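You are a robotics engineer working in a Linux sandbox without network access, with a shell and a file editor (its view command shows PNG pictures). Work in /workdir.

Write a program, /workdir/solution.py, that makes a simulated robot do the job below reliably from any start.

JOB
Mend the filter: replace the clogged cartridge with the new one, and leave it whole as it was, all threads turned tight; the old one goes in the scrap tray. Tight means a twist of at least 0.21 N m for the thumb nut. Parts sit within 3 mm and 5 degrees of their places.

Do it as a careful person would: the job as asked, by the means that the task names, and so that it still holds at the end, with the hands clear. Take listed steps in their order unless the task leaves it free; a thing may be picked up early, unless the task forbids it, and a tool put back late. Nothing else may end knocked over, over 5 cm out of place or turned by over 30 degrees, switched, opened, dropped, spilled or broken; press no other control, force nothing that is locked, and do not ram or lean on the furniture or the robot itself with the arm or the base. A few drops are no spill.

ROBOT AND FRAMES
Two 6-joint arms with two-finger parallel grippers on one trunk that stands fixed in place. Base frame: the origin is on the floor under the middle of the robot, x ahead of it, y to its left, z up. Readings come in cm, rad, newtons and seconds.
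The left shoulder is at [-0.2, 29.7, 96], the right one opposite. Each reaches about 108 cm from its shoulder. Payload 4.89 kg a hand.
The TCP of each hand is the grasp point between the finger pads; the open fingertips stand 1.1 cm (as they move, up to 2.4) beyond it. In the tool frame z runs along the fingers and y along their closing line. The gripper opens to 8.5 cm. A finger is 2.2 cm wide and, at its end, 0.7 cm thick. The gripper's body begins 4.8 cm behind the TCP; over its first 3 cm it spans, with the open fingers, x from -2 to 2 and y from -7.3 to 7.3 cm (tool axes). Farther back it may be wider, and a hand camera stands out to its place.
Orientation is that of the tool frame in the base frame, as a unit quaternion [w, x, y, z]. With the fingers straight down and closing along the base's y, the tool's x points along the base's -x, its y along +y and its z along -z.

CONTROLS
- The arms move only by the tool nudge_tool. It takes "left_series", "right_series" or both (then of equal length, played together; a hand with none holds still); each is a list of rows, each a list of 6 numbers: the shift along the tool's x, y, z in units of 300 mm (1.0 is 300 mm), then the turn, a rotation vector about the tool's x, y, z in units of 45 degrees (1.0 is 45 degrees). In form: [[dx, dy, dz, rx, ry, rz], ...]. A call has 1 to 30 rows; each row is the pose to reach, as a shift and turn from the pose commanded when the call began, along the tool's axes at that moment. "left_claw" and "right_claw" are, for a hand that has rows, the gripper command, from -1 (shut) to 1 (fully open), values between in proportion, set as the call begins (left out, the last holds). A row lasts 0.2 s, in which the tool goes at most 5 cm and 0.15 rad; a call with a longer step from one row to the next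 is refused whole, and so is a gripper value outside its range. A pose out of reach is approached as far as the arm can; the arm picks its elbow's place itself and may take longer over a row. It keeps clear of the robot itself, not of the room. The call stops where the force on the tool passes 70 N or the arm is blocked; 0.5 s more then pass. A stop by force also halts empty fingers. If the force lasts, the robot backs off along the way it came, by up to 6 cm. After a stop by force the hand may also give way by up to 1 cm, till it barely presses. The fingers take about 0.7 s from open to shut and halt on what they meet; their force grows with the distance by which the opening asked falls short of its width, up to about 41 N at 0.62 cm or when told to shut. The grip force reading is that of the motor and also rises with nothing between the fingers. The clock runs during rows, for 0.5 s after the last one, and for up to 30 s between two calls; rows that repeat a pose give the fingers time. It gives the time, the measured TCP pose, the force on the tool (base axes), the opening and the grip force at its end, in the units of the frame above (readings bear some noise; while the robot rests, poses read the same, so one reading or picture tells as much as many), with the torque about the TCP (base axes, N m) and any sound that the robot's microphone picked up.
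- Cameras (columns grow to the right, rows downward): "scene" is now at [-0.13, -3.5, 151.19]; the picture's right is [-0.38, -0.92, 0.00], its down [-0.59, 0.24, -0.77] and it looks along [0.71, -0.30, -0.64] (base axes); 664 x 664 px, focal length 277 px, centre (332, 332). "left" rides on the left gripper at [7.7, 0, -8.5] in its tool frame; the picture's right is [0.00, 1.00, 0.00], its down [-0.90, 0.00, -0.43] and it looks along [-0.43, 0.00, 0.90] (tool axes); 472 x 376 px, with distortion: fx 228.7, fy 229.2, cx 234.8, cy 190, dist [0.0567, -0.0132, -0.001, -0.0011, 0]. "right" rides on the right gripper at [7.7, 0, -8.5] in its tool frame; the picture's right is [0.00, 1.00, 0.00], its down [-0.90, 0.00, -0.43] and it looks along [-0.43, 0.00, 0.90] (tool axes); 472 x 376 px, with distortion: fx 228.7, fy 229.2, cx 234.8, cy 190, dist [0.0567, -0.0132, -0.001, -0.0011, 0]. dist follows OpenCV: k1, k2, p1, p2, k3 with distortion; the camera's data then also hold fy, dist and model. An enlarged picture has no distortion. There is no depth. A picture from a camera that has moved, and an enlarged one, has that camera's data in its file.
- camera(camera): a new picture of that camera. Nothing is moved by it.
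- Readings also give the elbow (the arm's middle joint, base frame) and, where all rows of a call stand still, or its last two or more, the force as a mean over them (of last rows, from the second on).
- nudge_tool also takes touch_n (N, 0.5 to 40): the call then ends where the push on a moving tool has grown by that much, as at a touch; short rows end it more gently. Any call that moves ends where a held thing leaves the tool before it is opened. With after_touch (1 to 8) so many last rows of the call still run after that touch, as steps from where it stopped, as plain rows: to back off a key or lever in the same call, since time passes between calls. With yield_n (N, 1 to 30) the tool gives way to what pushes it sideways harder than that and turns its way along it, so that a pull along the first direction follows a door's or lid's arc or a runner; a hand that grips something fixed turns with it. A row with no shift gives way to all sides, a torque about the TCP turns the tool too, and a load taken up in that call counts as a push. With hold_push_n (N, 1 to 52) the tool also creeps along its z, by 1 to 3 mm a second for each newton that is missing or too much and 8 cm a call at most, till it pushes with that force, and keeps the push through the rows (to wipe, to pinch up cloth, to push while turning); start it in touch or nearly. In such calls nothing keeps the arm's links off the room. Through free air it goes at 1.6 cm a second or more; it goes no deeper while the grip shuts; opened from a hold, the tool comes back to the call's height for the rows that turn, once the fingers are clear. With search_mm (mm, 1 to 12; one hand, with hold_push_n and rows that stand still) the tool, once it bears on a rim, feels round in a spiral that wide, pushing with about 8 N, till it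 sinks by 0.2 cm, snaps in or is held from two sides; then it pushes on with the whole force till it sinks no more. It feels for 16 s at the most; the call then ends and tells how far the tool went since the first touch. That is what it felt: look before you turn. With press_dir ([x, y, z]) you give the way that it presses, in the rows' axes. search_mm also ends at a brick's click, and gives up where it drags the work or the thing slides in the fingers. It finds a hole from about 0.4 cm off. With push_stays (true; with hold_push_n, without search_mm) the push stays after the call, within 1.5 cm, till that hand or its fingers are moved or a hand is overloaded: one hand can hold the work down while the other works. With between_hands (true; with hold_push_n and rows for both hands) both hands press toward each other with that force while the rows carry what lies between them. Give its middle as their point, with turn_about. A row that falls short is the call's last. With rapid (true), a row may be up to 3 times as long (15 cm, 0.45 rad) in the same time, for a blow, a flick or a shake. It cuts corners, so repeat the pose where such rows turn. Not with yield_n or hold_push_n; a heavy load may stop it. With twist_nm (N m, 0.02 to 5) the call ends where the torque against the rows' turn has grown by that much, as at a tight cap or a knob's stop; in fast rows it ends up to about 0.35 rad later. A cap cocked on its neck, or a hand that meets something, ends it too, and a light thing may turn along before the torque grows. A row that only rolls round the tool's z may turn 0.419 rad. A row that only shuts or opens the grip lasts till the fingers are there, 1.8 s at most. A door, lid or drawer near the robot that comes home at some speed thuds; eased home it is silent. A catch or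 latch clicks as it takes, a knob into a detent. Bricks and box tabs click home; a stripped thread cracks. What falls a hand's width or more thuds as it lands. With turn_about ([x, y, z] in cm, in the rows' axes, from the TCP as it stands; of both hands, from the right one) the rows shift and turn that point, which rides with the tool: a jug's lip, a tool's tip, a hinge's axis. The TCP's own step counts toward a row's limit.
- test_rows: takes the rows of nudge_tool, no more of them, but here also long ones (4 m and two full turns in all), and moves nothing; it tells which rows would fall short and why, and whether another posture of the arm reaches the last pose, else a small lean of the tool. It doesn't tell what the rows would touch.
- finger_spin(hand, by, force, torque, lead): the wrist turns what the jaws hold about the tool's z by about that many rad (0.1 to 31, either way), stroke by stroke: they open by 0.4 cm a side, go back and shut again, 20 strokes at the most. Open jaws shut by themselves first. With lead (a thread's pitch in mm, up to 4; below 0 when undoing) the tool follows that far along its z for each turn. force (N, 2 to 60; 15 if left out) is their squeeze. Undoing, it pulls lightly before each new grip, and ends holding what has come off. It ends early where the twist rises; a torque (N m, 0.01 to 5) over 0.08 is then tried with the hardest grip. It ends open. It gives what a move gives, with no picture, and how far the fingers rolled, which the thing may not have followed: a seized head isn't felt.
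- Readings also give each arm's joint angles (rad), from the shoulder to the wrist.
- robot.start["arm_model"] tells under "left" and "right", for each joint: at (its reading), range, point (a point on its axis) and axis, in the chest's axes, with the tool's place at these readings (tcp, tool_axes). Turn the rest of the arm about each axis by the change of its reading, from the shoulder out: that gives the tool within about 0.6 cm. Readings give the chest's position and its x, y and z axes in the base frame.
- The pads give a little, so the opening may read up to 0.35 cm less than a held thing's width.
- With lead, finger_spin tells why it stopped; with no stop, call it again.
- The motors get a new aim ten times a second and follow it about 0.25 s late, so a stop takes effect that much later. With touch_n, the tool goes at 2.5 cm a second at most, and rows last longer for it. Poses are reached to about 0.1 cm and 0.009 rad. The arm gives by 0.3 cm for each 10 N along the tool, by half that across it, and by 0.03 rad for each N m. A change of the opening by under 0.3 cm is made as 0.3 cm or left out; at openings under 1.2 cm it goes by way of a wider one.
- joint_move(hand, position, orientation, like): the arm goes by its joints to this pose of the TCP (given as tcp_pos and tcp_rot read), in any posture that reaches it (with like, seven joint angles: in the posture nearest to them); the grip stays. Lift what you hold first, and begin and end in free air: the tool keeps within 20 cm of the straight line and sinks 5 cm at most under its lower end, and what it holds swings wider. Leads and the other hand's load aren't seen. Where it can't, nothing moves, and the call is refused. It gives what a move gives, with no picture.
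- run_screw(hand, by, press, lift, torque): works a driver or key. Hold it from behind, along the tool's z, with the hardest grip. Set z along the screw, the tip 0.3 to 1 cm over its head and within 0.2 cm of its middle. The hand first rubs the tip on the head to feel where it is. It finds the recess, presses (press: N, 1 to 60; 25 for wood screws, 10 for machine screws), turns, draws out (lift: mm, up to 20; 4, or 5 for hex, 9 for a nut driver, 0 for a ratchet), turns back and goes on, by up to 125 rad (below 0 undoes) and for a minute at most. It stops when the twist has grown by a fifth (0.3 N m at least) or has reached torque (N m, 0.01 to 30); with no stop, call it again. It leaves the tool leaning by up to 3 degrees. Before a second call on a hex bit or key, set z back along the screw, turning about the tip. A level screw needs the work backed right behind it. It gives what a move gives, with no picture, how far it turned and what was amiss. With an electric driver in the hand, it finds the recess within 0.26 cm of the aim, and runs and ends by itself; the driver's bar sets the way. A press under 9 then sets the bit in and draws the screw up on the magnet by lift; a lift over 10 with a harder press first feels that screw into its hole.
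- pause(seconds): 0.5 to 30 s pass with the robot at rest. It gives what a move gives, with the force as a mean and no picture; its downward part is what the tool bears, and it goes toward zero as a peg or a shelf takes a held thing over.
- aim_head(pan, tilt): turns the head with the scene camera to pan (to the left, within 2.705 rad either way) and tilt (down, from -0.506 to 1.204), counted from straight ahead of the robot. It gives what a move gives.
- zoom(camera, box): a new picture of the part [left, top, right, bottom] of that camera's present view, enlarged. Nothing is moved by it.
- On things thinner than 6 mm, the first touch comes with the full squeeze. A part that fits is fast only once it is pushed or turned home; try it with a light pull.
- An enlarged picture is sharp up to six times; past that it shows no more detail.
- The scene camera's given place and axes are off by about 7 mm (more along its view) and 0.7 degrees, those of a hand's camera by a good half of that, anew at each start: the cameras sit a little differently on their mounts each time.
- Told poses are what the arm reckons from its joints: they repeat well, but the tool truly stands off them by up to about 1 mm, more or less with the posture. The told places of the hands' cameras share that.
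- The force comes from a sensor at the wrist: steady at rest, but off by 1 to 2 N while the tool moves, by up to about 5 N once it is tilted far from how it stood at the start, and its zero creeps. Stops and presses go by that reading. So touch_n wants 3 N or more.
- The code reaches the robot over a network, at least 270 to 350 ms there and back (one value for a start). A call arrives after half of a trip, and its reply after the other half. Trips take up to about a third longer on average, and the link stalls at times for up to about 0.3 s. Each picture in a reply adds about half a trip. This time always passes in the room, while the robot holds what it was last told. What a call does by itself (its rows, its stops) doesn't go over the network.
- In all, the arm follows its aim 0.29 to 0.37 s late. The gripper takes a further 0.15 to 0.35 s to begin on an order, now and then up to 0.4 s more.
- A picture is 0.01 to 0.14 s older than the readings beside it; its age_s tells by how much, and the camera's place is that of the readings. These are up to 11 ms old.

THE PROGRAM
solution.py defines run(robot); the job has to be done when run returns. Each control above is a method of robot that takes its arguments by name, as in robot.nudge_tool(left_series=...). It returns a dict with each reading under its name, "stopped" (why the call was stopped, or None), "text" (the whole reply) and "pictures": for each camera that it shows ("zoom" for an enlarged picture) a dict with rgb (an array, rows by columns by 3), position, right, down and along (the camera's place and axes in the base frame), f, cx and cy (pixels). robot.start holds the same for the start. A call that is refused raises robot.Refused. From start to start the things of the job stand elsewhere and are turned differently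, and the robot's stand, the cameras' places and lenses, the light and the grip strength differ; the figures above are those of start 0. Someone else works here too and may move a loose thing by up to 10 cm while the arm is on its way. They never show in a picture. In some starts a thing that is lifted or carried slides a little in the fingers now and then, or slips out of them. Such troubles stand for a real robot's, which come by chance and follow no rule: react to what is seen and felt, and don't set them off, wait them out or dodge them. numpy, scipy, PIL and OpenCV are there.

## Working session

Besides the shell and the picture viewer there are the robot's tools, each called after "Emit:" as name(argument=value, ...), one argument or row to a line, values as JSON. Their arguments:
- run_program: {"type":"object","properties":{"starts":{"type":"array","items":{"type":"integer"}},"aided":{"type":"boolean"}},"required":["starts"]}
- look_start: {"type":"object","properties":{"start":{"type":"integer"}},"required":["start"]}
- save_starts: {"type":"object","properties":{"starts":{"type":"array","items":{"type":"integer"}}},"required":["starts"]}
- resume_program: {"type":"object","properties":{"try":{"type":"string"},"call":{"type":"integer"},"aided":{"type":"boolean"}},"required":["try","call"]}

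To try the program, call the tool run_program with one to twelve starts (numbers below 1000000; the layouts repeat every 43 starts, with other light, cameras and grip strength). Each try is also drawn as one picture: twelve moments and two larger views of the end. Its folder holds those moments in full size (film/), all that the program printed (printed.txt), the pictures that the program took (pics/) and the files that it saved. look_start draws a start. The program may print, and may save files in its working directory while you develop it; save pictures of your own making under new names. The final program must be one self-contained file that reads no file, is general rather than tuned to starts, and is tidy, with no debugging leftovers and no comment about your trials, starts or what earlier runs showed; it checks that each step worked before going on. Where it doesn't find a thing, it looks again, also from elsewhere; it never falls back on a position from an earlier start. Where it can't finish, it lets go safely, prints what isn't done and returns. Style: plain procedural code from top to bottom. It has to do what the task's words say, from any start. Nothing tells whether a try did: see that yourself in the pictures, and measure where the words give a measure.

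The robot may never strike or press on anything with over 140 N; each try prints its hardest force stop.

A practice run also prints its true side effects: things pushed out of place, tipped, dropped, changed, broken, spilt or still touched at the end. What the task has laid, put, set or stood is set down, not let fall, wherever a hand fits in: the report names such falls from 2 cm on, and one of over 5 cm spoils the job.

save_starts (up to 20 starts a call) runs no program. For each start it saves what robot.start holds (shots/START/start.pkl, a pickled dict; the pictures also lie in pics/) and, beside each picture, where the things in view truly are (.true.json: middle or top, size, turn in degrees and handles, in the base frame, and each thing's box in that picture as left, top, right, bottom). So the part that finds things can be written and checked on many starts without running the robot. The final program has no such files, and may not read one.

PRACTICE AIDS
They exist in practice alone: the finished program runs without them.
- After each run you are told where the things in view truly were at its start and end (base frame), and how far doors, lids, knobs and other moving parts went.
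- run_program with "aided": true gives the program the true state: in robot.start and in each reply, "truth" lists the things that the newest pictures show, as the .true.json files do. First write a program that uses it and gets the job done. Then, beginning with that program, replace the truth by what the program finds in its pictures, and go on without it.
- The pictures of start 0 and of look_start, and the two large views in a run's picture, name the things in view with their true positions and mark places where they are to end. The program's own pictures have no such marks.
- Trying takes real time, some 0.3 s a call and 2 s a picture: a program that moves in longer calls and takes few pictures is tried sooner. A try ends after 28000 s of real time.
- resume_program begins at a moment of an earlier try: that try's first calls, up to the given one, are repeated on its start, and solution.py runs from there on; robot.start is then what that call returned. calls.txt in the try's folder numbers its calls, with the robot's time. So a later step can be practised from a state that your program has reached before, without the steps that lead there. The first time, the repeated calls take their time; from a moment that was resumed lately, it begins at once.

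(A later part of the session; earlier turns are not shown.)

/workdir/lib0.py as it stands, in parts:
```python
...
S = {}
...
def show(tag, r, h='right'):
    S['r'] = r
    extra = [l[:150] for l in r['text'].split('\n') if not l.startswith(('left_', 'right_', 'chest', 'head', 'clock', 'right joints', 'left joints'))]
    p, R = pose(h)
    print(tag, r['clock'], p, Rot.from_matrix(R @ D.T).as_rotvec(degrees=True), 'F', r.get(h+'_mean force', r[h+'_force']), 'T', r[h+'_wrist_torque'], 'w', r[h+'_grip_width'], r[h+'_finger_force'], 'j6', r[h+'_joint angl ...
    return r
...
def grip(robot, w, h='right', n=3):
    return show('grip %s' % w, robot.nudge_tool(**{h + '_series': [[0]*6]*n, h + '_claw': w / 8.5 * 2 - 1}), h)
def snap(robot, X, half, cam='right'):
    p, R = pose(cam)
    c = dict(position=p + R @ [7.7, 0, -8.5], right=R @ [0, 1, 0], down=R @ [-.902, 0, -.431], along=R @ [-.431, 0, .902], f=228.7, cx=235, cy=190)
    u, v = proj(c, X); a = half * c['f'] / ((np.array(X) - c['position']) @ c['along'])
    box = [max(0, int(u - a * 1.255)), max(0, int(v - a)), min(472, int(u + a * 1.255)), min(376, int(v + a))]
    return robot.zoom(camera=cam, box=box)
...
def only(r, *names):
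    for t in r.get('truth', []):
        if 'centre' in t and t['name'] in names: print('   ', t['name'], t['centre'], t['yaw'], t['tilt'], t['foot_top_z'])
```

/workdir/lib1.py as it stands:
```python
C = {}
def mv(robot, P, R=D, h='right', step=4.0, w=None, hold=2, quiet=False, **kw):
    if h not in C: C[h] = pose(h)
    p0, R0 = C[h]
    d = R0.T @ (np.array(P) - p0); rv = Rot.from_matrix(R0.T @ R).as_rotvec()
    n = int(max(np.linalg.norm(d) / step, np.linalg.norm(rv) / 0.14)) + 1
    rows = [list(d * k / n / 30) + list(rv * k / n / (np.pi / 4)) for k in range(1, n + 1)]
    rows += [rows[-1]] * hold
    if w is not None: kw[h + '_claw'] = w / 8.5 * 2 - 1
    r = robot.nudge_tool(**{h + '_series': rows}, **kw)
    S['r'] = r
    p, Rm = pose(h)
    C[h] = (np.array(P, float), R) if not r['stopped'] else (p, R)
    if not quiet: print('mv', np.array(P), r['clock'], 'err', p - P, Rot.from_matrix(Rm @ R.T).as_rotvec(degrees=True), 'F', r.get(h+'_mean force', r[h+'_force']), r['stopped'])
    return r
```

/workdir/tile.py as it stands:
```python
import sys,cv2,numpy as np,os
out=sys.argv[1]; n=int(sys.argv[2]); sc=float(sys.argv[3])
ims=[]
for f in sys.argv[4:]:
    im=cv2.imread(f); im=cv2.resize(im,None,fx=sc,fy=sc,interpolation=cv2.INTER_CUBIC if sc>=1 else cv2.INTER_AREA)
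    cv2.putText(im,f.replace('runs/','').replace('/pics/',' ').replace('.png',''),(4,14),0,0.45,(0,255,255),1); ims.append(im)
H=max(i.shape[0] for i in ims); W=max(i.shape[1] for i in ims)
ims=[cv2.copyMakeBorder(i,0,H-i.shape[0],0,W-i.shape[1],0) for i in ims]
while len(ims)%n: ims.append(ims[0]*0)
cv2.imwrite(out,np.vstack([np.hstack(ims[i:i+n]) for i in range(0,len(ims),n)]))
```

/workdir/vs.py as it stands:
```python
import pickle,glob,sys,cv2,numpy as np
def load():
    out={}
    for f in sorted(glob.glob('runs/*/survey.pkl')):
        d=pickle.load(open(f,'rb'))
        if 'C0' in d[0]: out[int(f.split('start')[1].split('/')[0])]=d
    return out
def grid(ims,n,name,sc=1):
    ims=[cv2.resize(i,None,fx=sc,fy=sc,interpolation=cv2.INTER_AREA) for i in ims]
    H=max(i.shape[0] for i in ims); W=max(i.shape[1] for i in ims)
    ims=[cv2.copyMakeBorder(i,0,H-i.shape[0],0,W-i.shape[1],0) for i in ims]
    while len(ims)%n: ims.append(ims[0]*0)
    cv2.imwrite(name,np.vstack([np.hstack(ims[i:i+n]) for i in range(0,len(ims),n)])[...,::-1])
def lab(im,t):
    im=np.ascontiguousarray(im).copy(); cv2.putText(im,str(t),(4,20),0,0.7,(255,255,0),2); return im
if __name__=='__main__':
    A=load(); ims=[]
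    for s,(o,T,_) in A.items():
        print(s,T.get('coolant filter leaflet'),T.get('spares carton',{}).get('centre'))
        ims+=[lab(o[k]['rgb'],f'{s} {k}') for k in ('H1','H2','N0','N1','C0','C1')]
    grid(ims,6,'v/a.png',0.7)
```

View /workdir/start0/pics/000_scene.png

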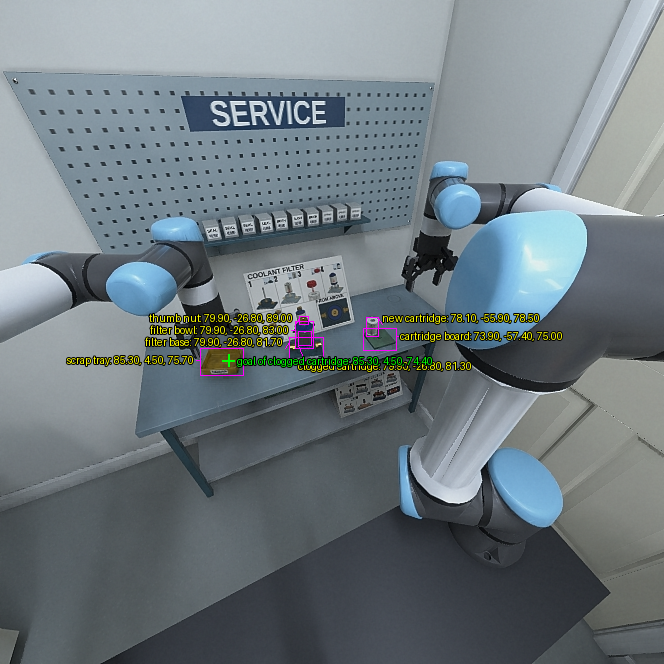

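```bash
cd /workdir && python -c "
from vs import *
A=load(); print(sorted(A))
ims=[]
for s in [43,52,67,75,85,47]:
    o,T,_=A[s]
    ims+=[lab(o[k]['rgb'],f'{s} {k}') for k in ('H1','H2','N0','N2','C0','C1')]
grid(ims,6,'v/a.png',0.7)
o,T,_=A[43]
for k,t in T.items(): print(k,t)
print(o['H1'].keys(), {k:v for k,v in o['H1'].items() if k!='rgb'})
print({k:v for k,v in o['N1'].items() if k!='rgb'})
"
```

```text
[43, 44, 45, 46, 47, 48, 49, 50, 51, 52, 53, 54, 55, 56, 57, 58, 59, 60, 62, 65, 66, 67, 68, 69, 71, 72, 73, 74, 75, 77, 79, 82, 83, 84, 85]
filter base {'name': 'filter base', 'centre': [79.9, -26.8, 81.7], 'size': [13.0, 10.0, 15.3], 'yaw': -105.0, 'tilt': 0, 'foot_top_z': [74.0, 89.3]}
new cartridge {'name': 'new cartridge', 'centre': [78.1, -55.9, 78.5], 'size': [4.8, 4.8, 6.6], 'yaw': 3.0, 'tilt': 0, 'foot_top_z': [75.2, 81.8]}
seal ring {'name': 'seal ring', 'centre': [79.9, -26.8, 85.3], 'size': [3.8, 3.8, 1.4], 'yaw': -105.0, 'tilt': 0, 'foot_top_z': [84.6, 86.0]}
filter bowl {'name': 'filter bowl', 'centre': [79.9, -26.8, 83.0], 'size': [6.4, 6.4, 10.1], 'yaw': -105.0, 'tilt': 0, 'foot_top_z': [78.0, 88.1]}
thumb nut {'name': 'thumb nut', 'centre': [79.9, -26.8, 89.0], 'size': [3.2, 3.2, 1.8], 'yaw': -105.0, 'tilt': 0, 'foot_top_z': [88.1, 89.9]}
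clogged cartridge {'name': 'clogged cartridge', 'centre': [79.9, -26.8, 81.3], 'size': [4.8, 4.8, 6.6], 'yaw': -105.0, 'tilt': 0, 'foot_top_z': [78.0, 84.6]}
spares carton {'name': 'spares carton', 'centre': [102.8, -27.8, 118.5], 'size': [4.5, 6.0, 5.0], 'yaw': -94.0, 'tilt': 0, 'foot_top_z': [116.0, 121.0]}
cartridge board {'name': 'cartridge board', 'centre': [73.9, -57.4, 75.0], 'size': [10.0, 10.0, 2.0], 'yaw': -91.0, 'tilt': 0, 'foot_top_z': [74.0, 76.0]}
coolant filter leaflet {'name': 'coolant filter leaflet', 'centre': [97.9, -32.2, 87.3], 'size': [42.0, 19.3, 26.5], 'yaw': -89.0, 'tilt': 0, 'foot_top_z': [74.0, 100.5]}
scrap tray {'name': 'scrap tray', 'centre': [85.3, 4.5, 75.7], 'size': [13.0, 11.0, 3.5], 'yaw': -110.0, 'tilt': 0, 'foot_top_z': [74.0, 77.5]}
dict_keys(['position', 'right', 'down', 'along', 'f', 'cx', 'cy', 'fy', 'dist', 'model', 'age_s', 'rgb']) {'position': array([ 64.41, -52.01, 126.37]), 'right': array([-0.001,  1.   ,  0.   ]), 'down': array([9.025e-01, 9.000e-04, 4.307e-01]), 'along': array([ 4.307e-01,  4.000e-04, -9.025e-01]), 'f': 228.7, 'cx': 234.8, 'cy': 190.0, 'fy': 229.2, 'dist': array([ 0.0567, -0.0132, -0.001 , -0.0011,  0.    ]), 'model': 'radial', 'age_s': 0.034}
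{'position': array([ 81.27, -19.27, 102.39]), 'right': array([ 0.9856, -0.1689, -0.0029]), 'down': array([-0.1511, -0.8887,  0.433 ]), 'along': array([-0.0756, -0.4263, -0.9014]), 'f': 919.0, 'cx': 238.8, 'cy': 100.4, 'age_s': 0.05}
```

View /workdir/v/a.png

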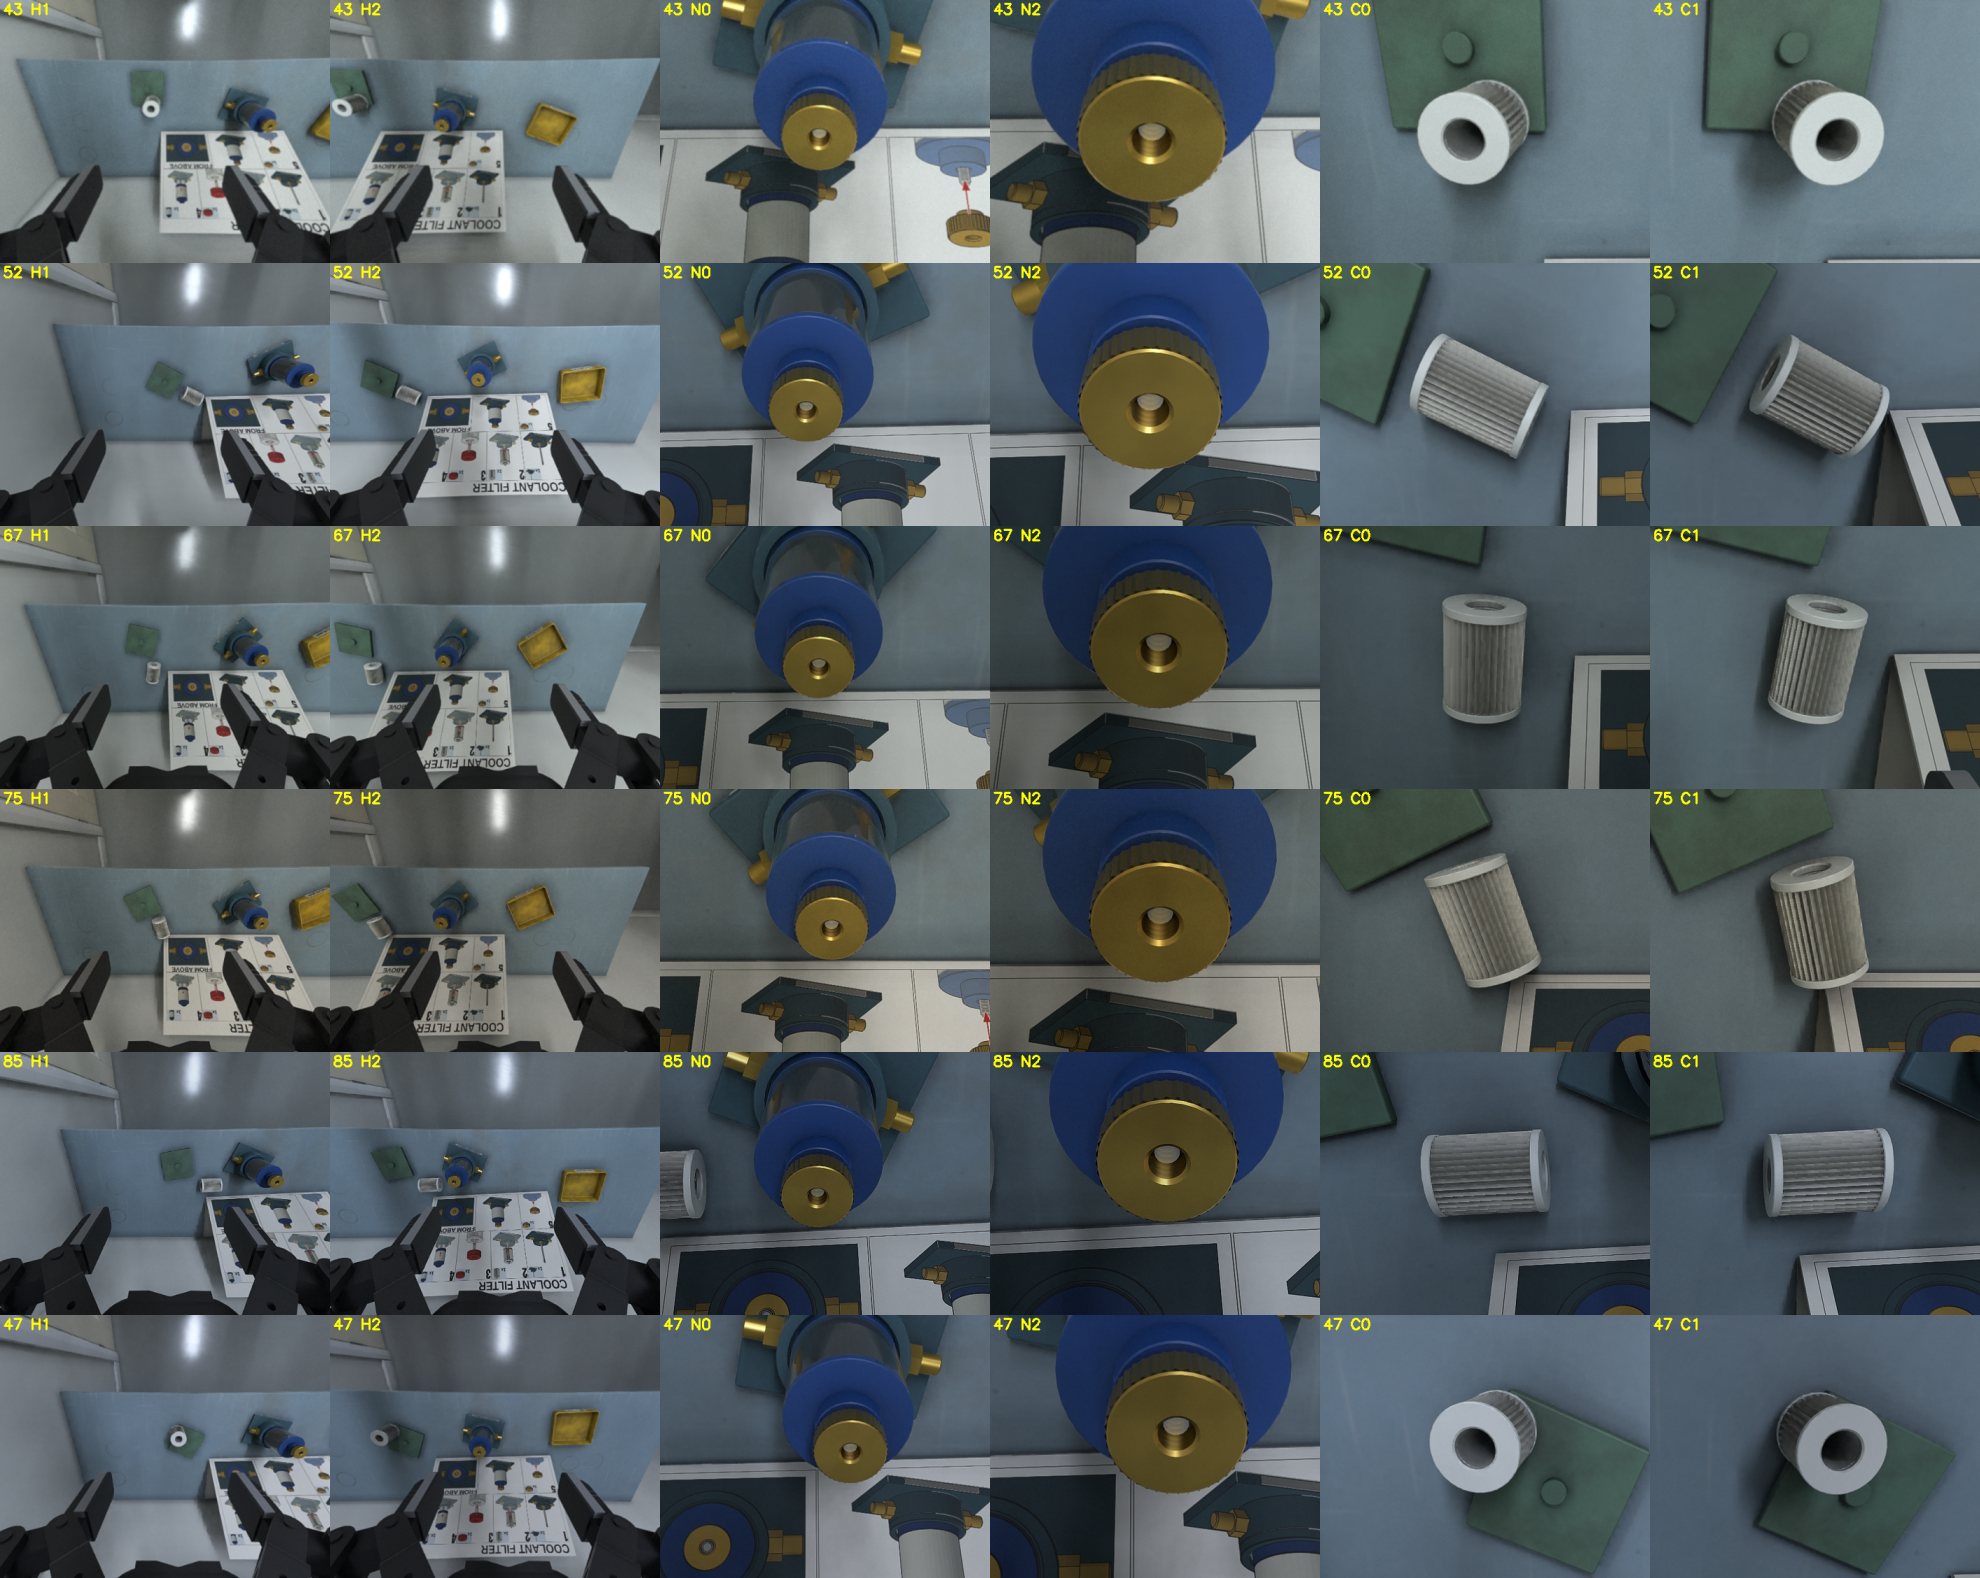

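```bash
cd /workdir && P=runs/011_start0/pics; python tile.py v/b.png 4 1 $P/076_zoom.png $P/084_zoom.png $P/087_zoom.png $P/090_zoom.png $P/095_zoom.png $P/103_zoom.png $P/106_zoom.png $P/111_zoom.png $P/113_zoom.png $P/124_zoom.png $P/127_zoom.png; ls $P | tr '\n' ' '; python -c "
from vs import *
A=load()
grid([lab(A[s][0]['S']['rgb'],s) for s in [43,52,67,75,85,47]],3,'v/a.png',1)"
```

```text
072_scene.json 072_scene.png 076_zoom.json 076_zoom.png 084_zoom.json 084_zoom.png 087_zoom.json 087_zoom.png 090_zoom.json 090_zoom.png 095_zoom.json 095_zoom.png 096_zoom.json 096_zoom.png 103_zoom.json 103_zoom.png 106_zoom.json 106_zoom.png 107_zoom.json 107_zoom.png 111_zoom.json 111_zoom.png 113_zoom.json 113_zoom.png 117_zoom.json 117_zoom.png 124_zoom.json 124_zoom.png 127_zoom.json 127_zoom.png 133_zoom.json 133_zoom.png 135_zoom.json 135_zoom.png 
```

View /workdir/v/b.png

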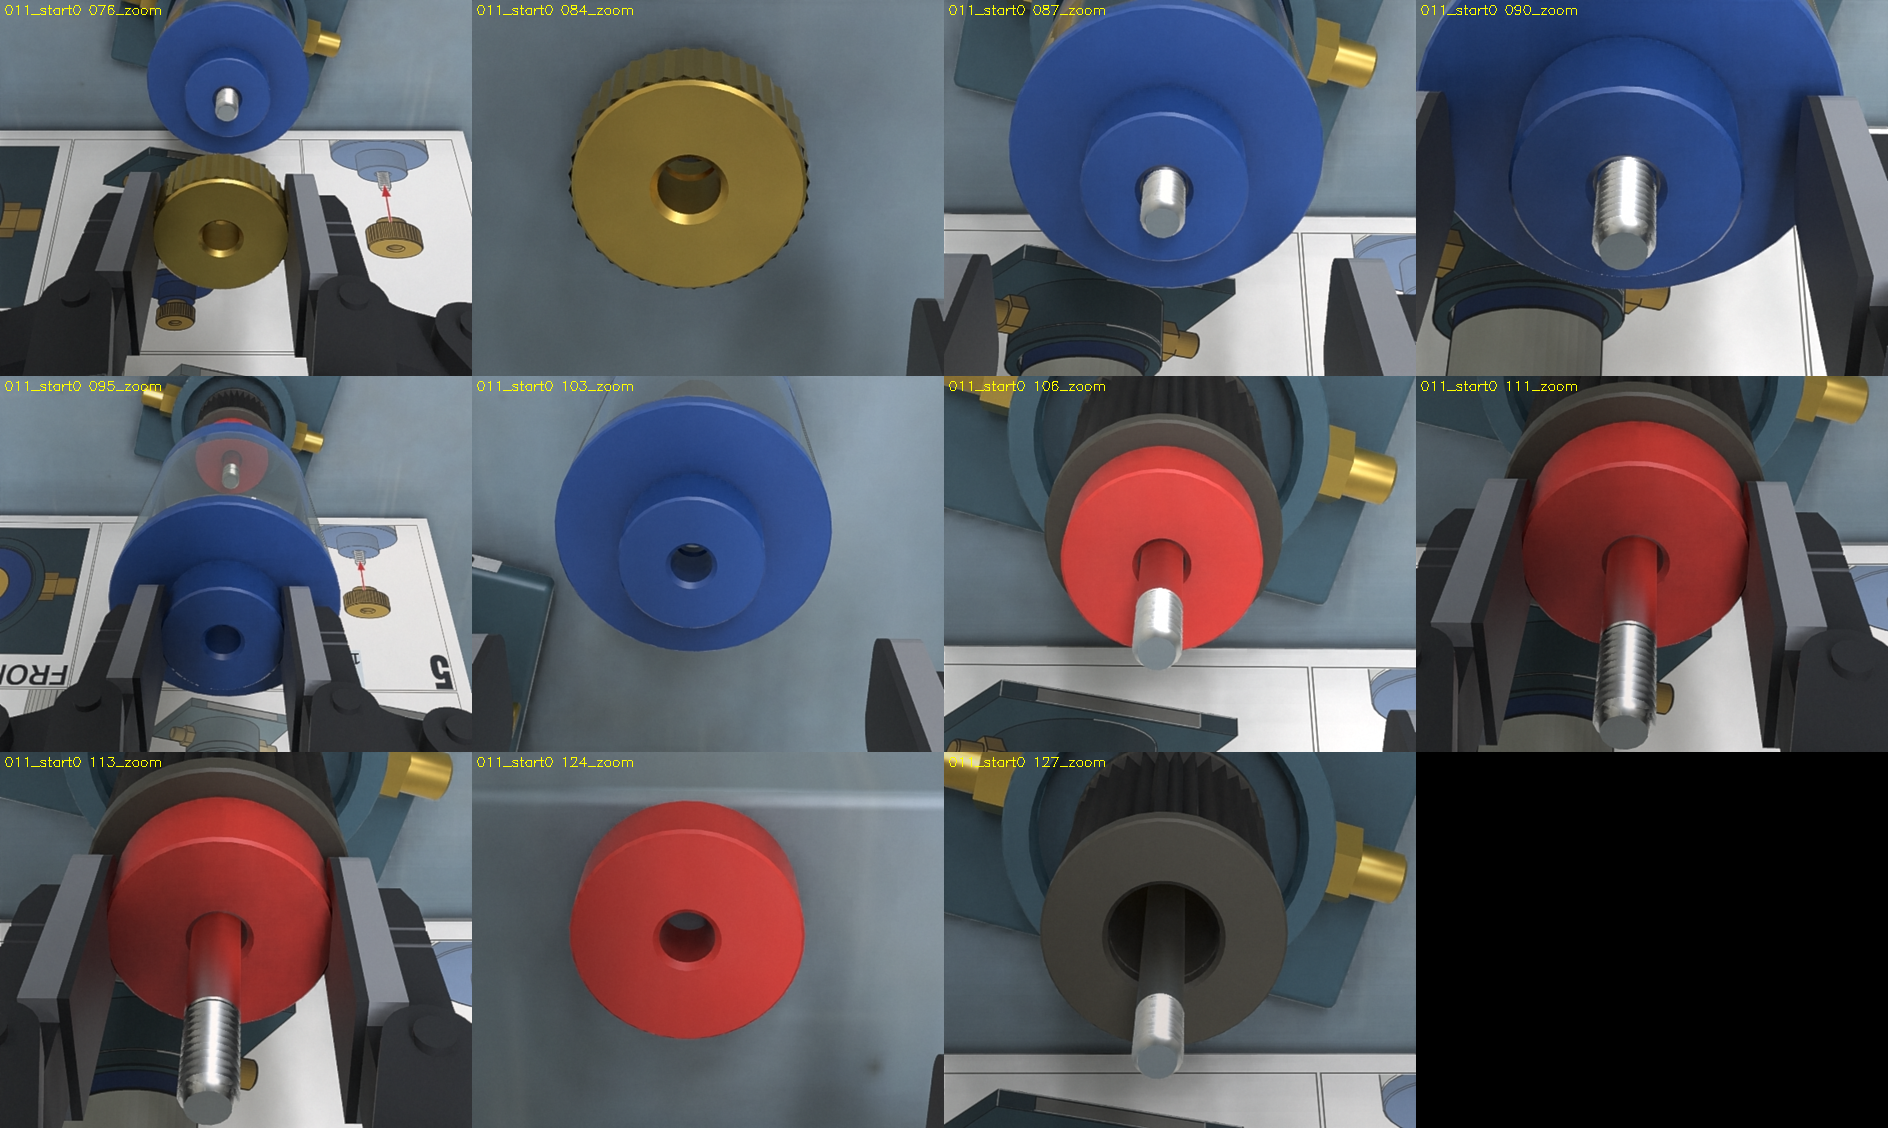

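View /workdir/v/a.png

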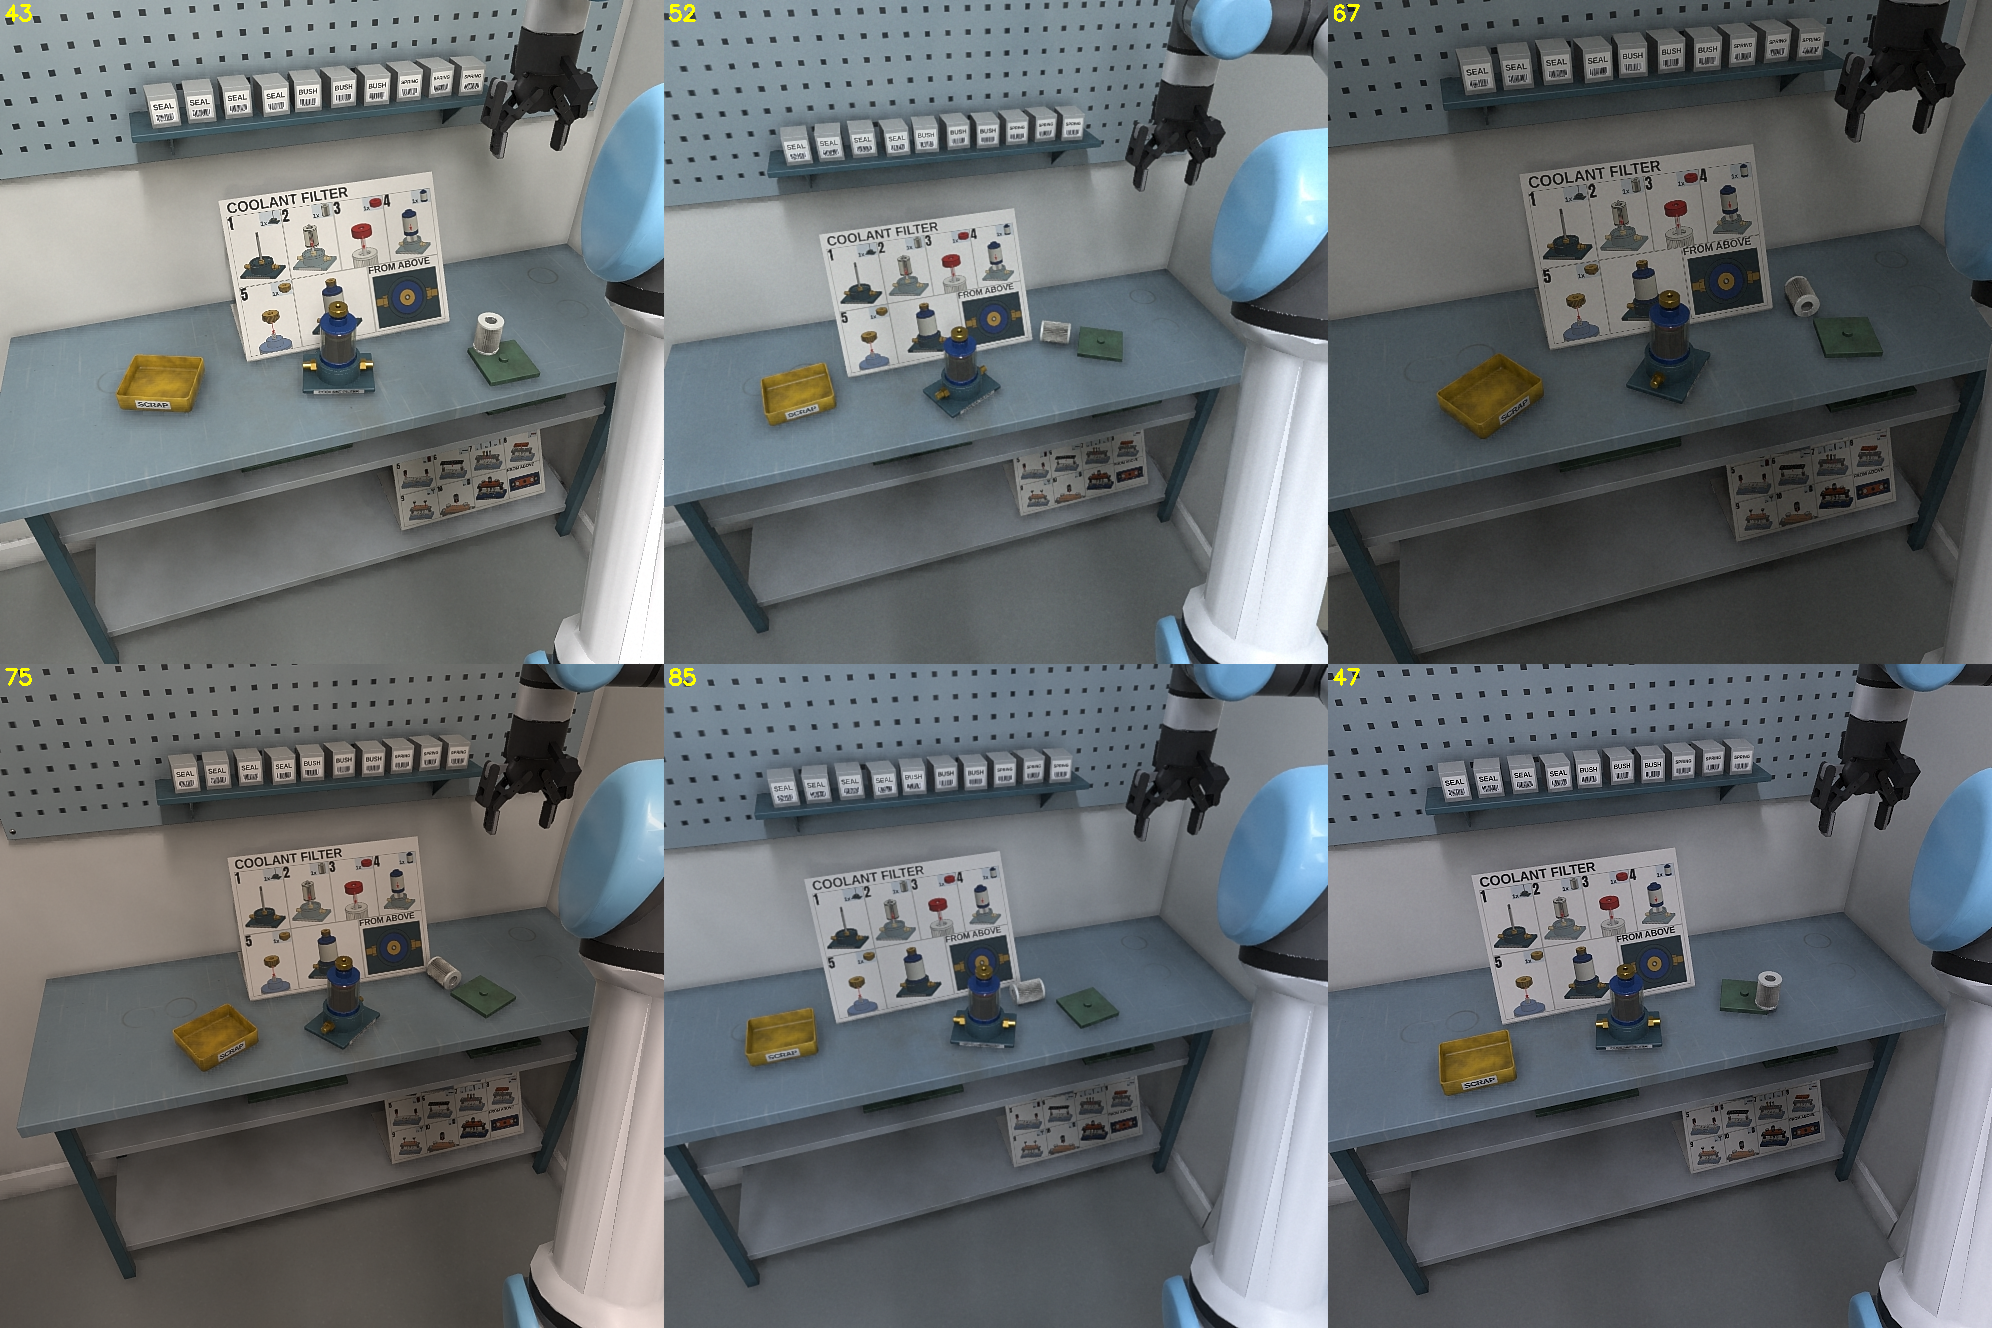

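```bash
cd /workdir && tail -5 runs/011_start0/calls.txt; tail -30 runs/011_start0/printed.txt | cut -c1-260; ls runs/011_start0; ls runs
```

```text
102 197.9 s nudge_tool
103 201.1 s nudge_tool
104 201.4 s zoom
105 203.6 s nudge_tool
106 203.9 s zoom
    cartridge board [73.9, -57.4, 75.0] [10.0, 10.0, 2.0] -91.0 0 [74.0, 76.0]
    scrap tray [85.3, 4.5, 75.7] [13.0, 11.0, 3.5] -110.0 0 [74.0, 77.5]
go [ 79.88 -26.74  87.1 ] 165.8 [ 79.91 -26.67  87.12] [ 0.23 -0.11 -0.46] F [0.44, 0.01, -0.57] T [0.04, -0.02, -0.02] w 6.05 0.0 j6 0.031 
grip 3.6 167.8 [ 79.9  -26.66  87.13] [ 0.23 -0.11 -0.23] F [-0.23, 0.0, 0.33] T [0.01, -0.05, -0.01] w 3.67 1.0 j6 0.031 
grip 3.3 170.3 [ 79.9  -26.66  87.13] [ 0.23 -0.11 -0.23] F [-0.35, 0.13, 0.3] T [0.01, -0.05, -0.01] w 3.67 18.7 j6 0.031 
go [ 79.88 -26.74  88.  ] 172.8 [ 79.87 -26.75  87.95] [-0.34  0.23  0.11] F [0.52, 0.42, -0.34] T [-0.07, 0.03, -0.03] w 3.67 18.3 j6 0.024 
go [ 79.88 -26.74  94.  ] 175.5 [ 79.85 -26.75  94.06] [ 0.23 -0.23  0.11] F [-0.26, -0.23, -0.38] T [0.02, 0.02, -0.03] w 3.67 18.2 j6 0.021 
    seal ring [79.9, -26.8, 92.2] -105.0 0 [91.5, 92.9]
go [ 68 -30  94] 178.0 [ 68.01 -30.01  94.01] [0.11 0.11 0.11] F [-0.7, -0.3, -0.1] T [0.05, -0.09, 0.01] w 3.67 18.1 j6 -0.024 
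go [ 68 -30  78] 180.2 [ 68.01 -30.    78.01] [-0.11 -0.11 -0.46] F [-0.2, 0.3, 0.5] T [-0.04, -0.04, 0.0] w 3.67 18.2 j6 -0.016 
go [ 68 -30  76] 183.1 [ 68.02 -30.03  76.55] [-0.11  0.    0.11] F [-0.1, -0.2, 0.7] T [0.04, 0.01, 0.0] w 3.67 18.8 j6 -0.024 ["stopped in row 10 (right hand): the force on the tool changed by as much as was asked; the commanded pose now lies on the row's li
grip 6 185.0 [ 68.03 -30.03  76.56] [-0.11 -0.11  0.11] F [0.09, -0.22, 0.54] T [0.02, -0.02, 0.0] w 5.99 0.0 j6 -0.024 
go [ 68 -30  82] 186.6 [ 67.98 -30.02  81.98] [0.11 0.23 0.11] F [-0.2, -0.3, 0.1] T [0.03, -0.02, -0.01] w 5.99 0.1 j6 -0.024 
    seal ring [68.0, -30.1, 74.7] -105.0 0 [74.0, 75.4]
go [ 68 -30  96] 189.1 [ 67.95 -30.01  95.98] [0.11 0.   0.11] F [0.2, 0.0, -0.4] T [0.02, 0.02, -0.03] w 7.0 0.1 j6 -0.024 
go [ 79.88 -26.74  94.  ] 191.1 [ 79.97 -26.74  94.01] [-0.34  0.   -0.46] F [-0.3, -0.3, -0.1] T [0.02, -0.05, -0.01] w 7.0 0.0 j6 0.033 
go [ 79.88 -26.74  85.  ] 193.6 [ 79.87 -26.7   84.99] [ 0.23 -0.11  0.11] F [-0.02, -0.42, -0.46] T [0.09, -0.06, -0.01] w 7.0 0.1 j6 0.023 
grip 4.5 195.8 [ 79.86 -26.7   85.01] [ 0.23 -0.11  0.11] F [-0.3, -0.24, 0.17] T [0.04, -0.05, 0.0] w 4.64 4.4 j6 0.023 
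go [ 79.88 -26.74  86.  ] 197.9 [ 79.85 -26.71  85.99] [ 0.23 -0.11  0.11] F [0.12, -0.31, -0.85] T [0.01, 0.04, -0.03] w 4.64 4.5 j6 0.023 
go [ 79.88 -26.74  98.  ] 201.1 [ 79.9  -26.77  98.01] [-0.23  0.11  0.11] F [-0.38, 0.21, -0.94] T [-0.01, -0.04, -0.04] w 4.64 4.5 j6 0.024 
    clogged cartridge [79.9, -26.8, 94.3] -105.0 0 [91.0, 97.6]
go [ 79.88 -14.74  98.  ] 203.6 [ 79.9  -14.67  97.94] [-0.11  0.    0.11] F [-0.1, -0.3, -0.7] T [0.07, -0.02, -0.02] w 4.64 4.8 j6 0.182 
    filter base [79.9, -26.8, 81.7] [13.0, 10.0, 15.3] -105.0 0 [74.0, 89.3]
    seal ring [68.0, -30.1, 74.7] [3.8, 3.8, 1.4] -105.0 0 [74.0, 75.4]
    filter bowl [71.0, -14.1, 79.0] [6.4, 6.4, 10.1] -105.0 0 [74.0, 84.1]
    thumb nut [72.0, -42.0, 74.9] [3.2, 3.2, 1.8] 179.0 0 [74.0, 75.8]
    clogged cartridge [80.0, -14.8, 94.3] [4.8, 4.8, 6.6] -105.0 0 [91.0, 97.6]
    coolant filter leaflet [97.9, -32.2, 87.3] [42.0, 19.3, 26.5] -89.0 0 [74.0, 100.5]
    scrap tray [85.3, 4.5, 75.7] [13.0, 11.0, 3.5] -110.0 0 [74.0, 77.5]
    spares carton [102.8, -27.8, 118.5] [4.5, 6.0, 5.0] -94.0 0 [116.0, 121.0]
calls.txt
film
film.png
pics
printed.txt
solution.py
004_start0
005_start0
006_start0
007_start0
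008_start0
009_start0
010_start0
011_start0
012_start67
012_start82
012_start85
013_start0
014_start46
014_start67
014_start82
014_start85
015_start43
015_start44
015_start45
015_start47
015_start48
015_start49
015_start50
015_start51
015_start52
015_start53
015_start54
015_start55
016_start56
016_start57
016_start58
016_start59
016_start60
016_start62
016_start65
016_start66
016_start68
016_start69
016_start71
016_start72
017_start73
017_start74
017_start75
017_start77
017_start79
017_start83
017_start84
```

```bash
cd /workdir && cat lib0.py lib1.py > solution.py && cat >> solution.py <<'EOF'
def T(tag, r):
    print(tag); only(r, 'filter base', 'seal ring', 'filter bowl', 'thumb nut', 'clogged cartridge', 'new cartridge', 'scrap tray')
def run(robot):
    S['r'] = robot.camera(camera='right')
    show('s', robot.pause(seconds=0.5))
    F = np.array([79.88, -26.76, 0])
    grip(robot, 0)
    mv(robot, [80, 0, 90])
    mv(robot, [84, 3.5, 84])
    mv(robot, [84, 3.5, 80], step=0.3, touch_n=4)
    grip(robot, 7)
    mv(robot, [80, 0, 90])
    T('tray', snap(robot, [85, 4, 76], 8))
    mv(robot, [74, -10, 100]); mv(robot, [78.1, -55.9, 100]); mv(robot, [78.1, -55.9, 86])
    mv(robot, [78.1, -55.9, 82.2], step=1)
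    grip(robot, 0)
    snap(robot, [78.1, -55.9, 81.8], 4)
    mv(robot, [78.1, -55.9, 98]); mv(robot, F + [0, 0, 98])
    T('cart', snap(robot, F + [0, 0, 96], 5))
    mv(robot, F + [0.3, 0, 98])
    mv(robot, F + [0.3, 0, 84.5], step=0.4, touch_n=4)
    T('cart', snap(robot, F + [0, 0, 85], 4))
    grip(robot, 7)
    mv(robot, F + [0, 0, 94])
    T('cart', snap(robot, F + [0, 0, 85], 4))
    mv(robot, [68, -30.1, 94]); mv(robot, [68, -30.1, 79]); mv(robot, [68, -30.1, 76.5], step=1)
    grip(robot, 0)
    snap(robot, [68, -30.1, 75.4], 3)
    mv(robot, [68, -30.1, 93]); mv(robot, F + [0, 0, 93])
    T('ring', snap(robot, F + [0, 0, 91], 3))
    mv(robot, F + [0, 0, 86.5], step=0.3, touch_n=4)
    grip(robot, 6)
    mv(robot, F + [0, 0, 94])
    T('ring', snap(robot, F + [0, 0, 86], 4))
    mv(robot, [71, -14.1, 94]); mv(robot, [71, -14.1, 88]); mv(robot, [71, -14.1, 85.2], step=1)
    grip(robot, 0)
    mv(robot, [71, -14.1, 101.5]); mv(robot, F + [0, 0, 101.5])
    T('bowl', snap(robot, F + [0, 0, 96], 5))
    mv(robot, F + [0, 0, 88.5], step=0.3, touch_n=4)
    grip(robot, 6)
    mv(robot, F + [0, 0, 94])
    T('bowl', snap(robot, F + [0, 0, 88], 4))
    mv(robot, [72, -42, 94]); mv(robot, [72, -42, 80]); mv(robot, [72, -42, 76.7], step=1)
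    grip(robot, 0)
    mv(robot, [72, -42, 93]); mv(robot, F + [0, 0, 93])
    T('nut', snap(robot, F + [0, 0, 91], 3))
    mv(robot, F + [0, 0, 90.5], step=0.2, touch_n=4)
    T('nut', snap(robot, F + [0, 0, 90], 3))
EOF
```

```text
(no output)
```

Emit:
resume_program(
  try="011_start0",
  call=106,
  aided=true,
)

```text
start 0: the program crashed; ended at 241 s after 20 calls; force stops 0; side effects: cf new is still touched; picture: runs/018_start0/film.png
truly, at the start (base frame, cm): filter base middle [79.9, -26.8, 81.7], turned -105.0 degrees; new cartridge middle [78.1, -55.9, 78.5], turned 3.0 degrees; seal ring middle [79.9, -26.8, 85.3], turned -105.0 degrees; filter bowl middle [79.9, -26.8, 83.0], turned -105.0 degrees; thumb nut middle [79.9, -26.8, 89.0], turned -105.0 degrees; clogged cartridge middle [79.9, -26.8, 81.3], turned -105.0 degrees; scrap tray top [85.3, 4.5, 74.4], turned -110.0 degrees; cartridge board middle [73.9, -57.4, 75.0], turned -91.0 degrees; scrap tray middle [85.3, 4.5, 75.7], turned -110.0 degrees
truly, at the end (base frame, cm): filter base middle [79.9, -26.8, 81.7], turned -105.0 degrees; new cartridge middle [80.4, -26.8, 94.2], turned 3.0 degrees; seal ring middle [68.0, -30.1, 74.7], turned -105.0 degrees; filter bowl middle [71.0, -14.1, 79.0], turned -105.0 degrees; thumb nut middle [72.0, -42.0, 74.9], turned 179.0 degrees; clogged cartridge middle [84.1, 3.4, 77.7], turned -105.0 degrees; scrap tray top [85.3, 4.5, 74.4], turned -110.0 degrees; coolant filter leaflet middle [97.9, -32.2, 87.3], turned -89.0 degrees; spares carton middle [102.8, -27.8, 118.5], turned -94.0 degrees; cartridge board middle [73.9, -57.4, 75.0], turned -91.0 degrees; scrap tray middle [85.3, 4.5, 75.7], turned -110.0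 degrees
83.99  3.48 81.41] [ 0.11 -0.11  0.11] F [0.04, 0.03, 0.23] T [0.01, -0.06, -0.01] w 7.07 0.0 j6 0.377 
mv [80  0 90] 219.7 err [-0.04  0.    0.01] [ 0.11 -0.11  0.11] F [-0.51, -0.2, -0.09] None
tray
    filter base [79.9, -26.8, 81.7] -105.0 0 [74.0, 89.3]
    seal ring [68.0, -30.1, 74.7] -105.0 0 [74.0, 75.4]
    filter bowl [71.0, -14.1, 79.0] -105.0 0 [74.0, 84.1]
    thumb nut [72.0, -42.0, 74.9] 179.0 0 [74.0, 75.8]
    clogged cartridge [84.1, 3.4, 77.7] -105.0 0 [74.4, 81.0]
    scrap tray [85.3, 4.5, 75.7] -110.0 0 [74.0, 77.5]
mv [ 74 -10 100] 222.3 err [-0.03  0.06  0.03] [ 0.11 -0.11  0.11] F [-0.55, -0.15, -0.39] None
mv [ 78.1 -55.9 100. ] 226.1 err [-0.15  0.04  0.02] [0.11 0.   0.11] F [-0.26, -0.6, 0.28] None
mv [ 78.1 -55.9  86. ] 228.3 err [-0.13  0.02  0.07] [0.11 0.   0.11] F [-0.09, -0.15, -0.32] None
mv [ 78.1 -55.9  82.2] 230.4 err [-0.17  0.03  0.06] [0.11 0.   0.11] F [-0.62, -0.34, -0.1] None
grip 0 232.6 [ 77.93 -55.87  82.29] [0.11 0.   0.11] F [-0.8, -0.19, 0.03] T [0.04, -0.08, 0.0] w 4.81 40.8 j6 -0.377 
mv [ 78.1 -55.9  98. ] 235.3 err [-0.15  0.04  0.04] [0.11 0.   0.11] F [-0.27, -0.21, -0.49] None
mv [ 79.88 -26.76  98.  ] 238.2 err [-0.07  0.03  0.04] [ 0.11 -0.11  0.11] F [0.03, 0.49, -0.43] None
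cart
    filter base [79.9, -26.8, 81.7] -105.0 0 [74.0, 89.3]
    new cartridge [80.0, -26.8, 94.2] 3.0 0 [90.9, 97.5]
    seal ring [68.0, -30.1, 74.7] -105.0 0 [74.0, 75.4]
    filter bowl [71.0, -14.1, 79.0] -105.0 0 [74.0, 84.1]
    thumb nut [72.0, -42.0, 74.9] 179.0 0 [74.0, 75.8]
    clogged cartridge [84.1, 3.4, 77.7] -105.0 0 [74.4, 81.0]
    scrap tray [85.3, 4.5, 75.7] -110.0 0 [74.0, 77.5]
mv [ 80.18 -26.76  98.  ] 240.3 err [-0.02  0.02  0.02] [0.11 0.   0.11] F [-0.4, -0.39, -0.4] None
Traceback (most recent call last):
  File "solution.py", line 85, in run
    mv(robot, F + [0.3, 0, 84.5], step=0.4, touch_n=4)
    ~~^^^^^^^^^^^^^^^^^^^^^^^^^^^^^^^^^^^^^^^^^^^^^^^^
  File "solution.py", line 59, in mv
    r = robot.nudge_tool(**{h + '_series': rows}, **kw)
Refused: the rows must be a list of 1 to 30 entries
```

```bash
cd /workdir && sed -i 's|n = int(max(np.linalg.norm(d) / step, np.linalg.norm(rv) / 0.14)) + 1|n = min(28, int(max(np.linalg.norm(d) / step, np.linalg.norm(rv) / 0.14)) + 1)|' solution.py lib1.py && sed -i "s/only(r, 'filter base', 'seal ring', 'filter bowl', 'thumb nut', 'clogged cartridge', 'new cartridge', 'scrap tray')/only(r, 'filter base', dict(tray='clogged cartridge', cart='new cartridge', ring='seal ring', bowl='filter bowl', nut='thumb nut')[tag])/" solution.py
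```

```text
(no output)
```

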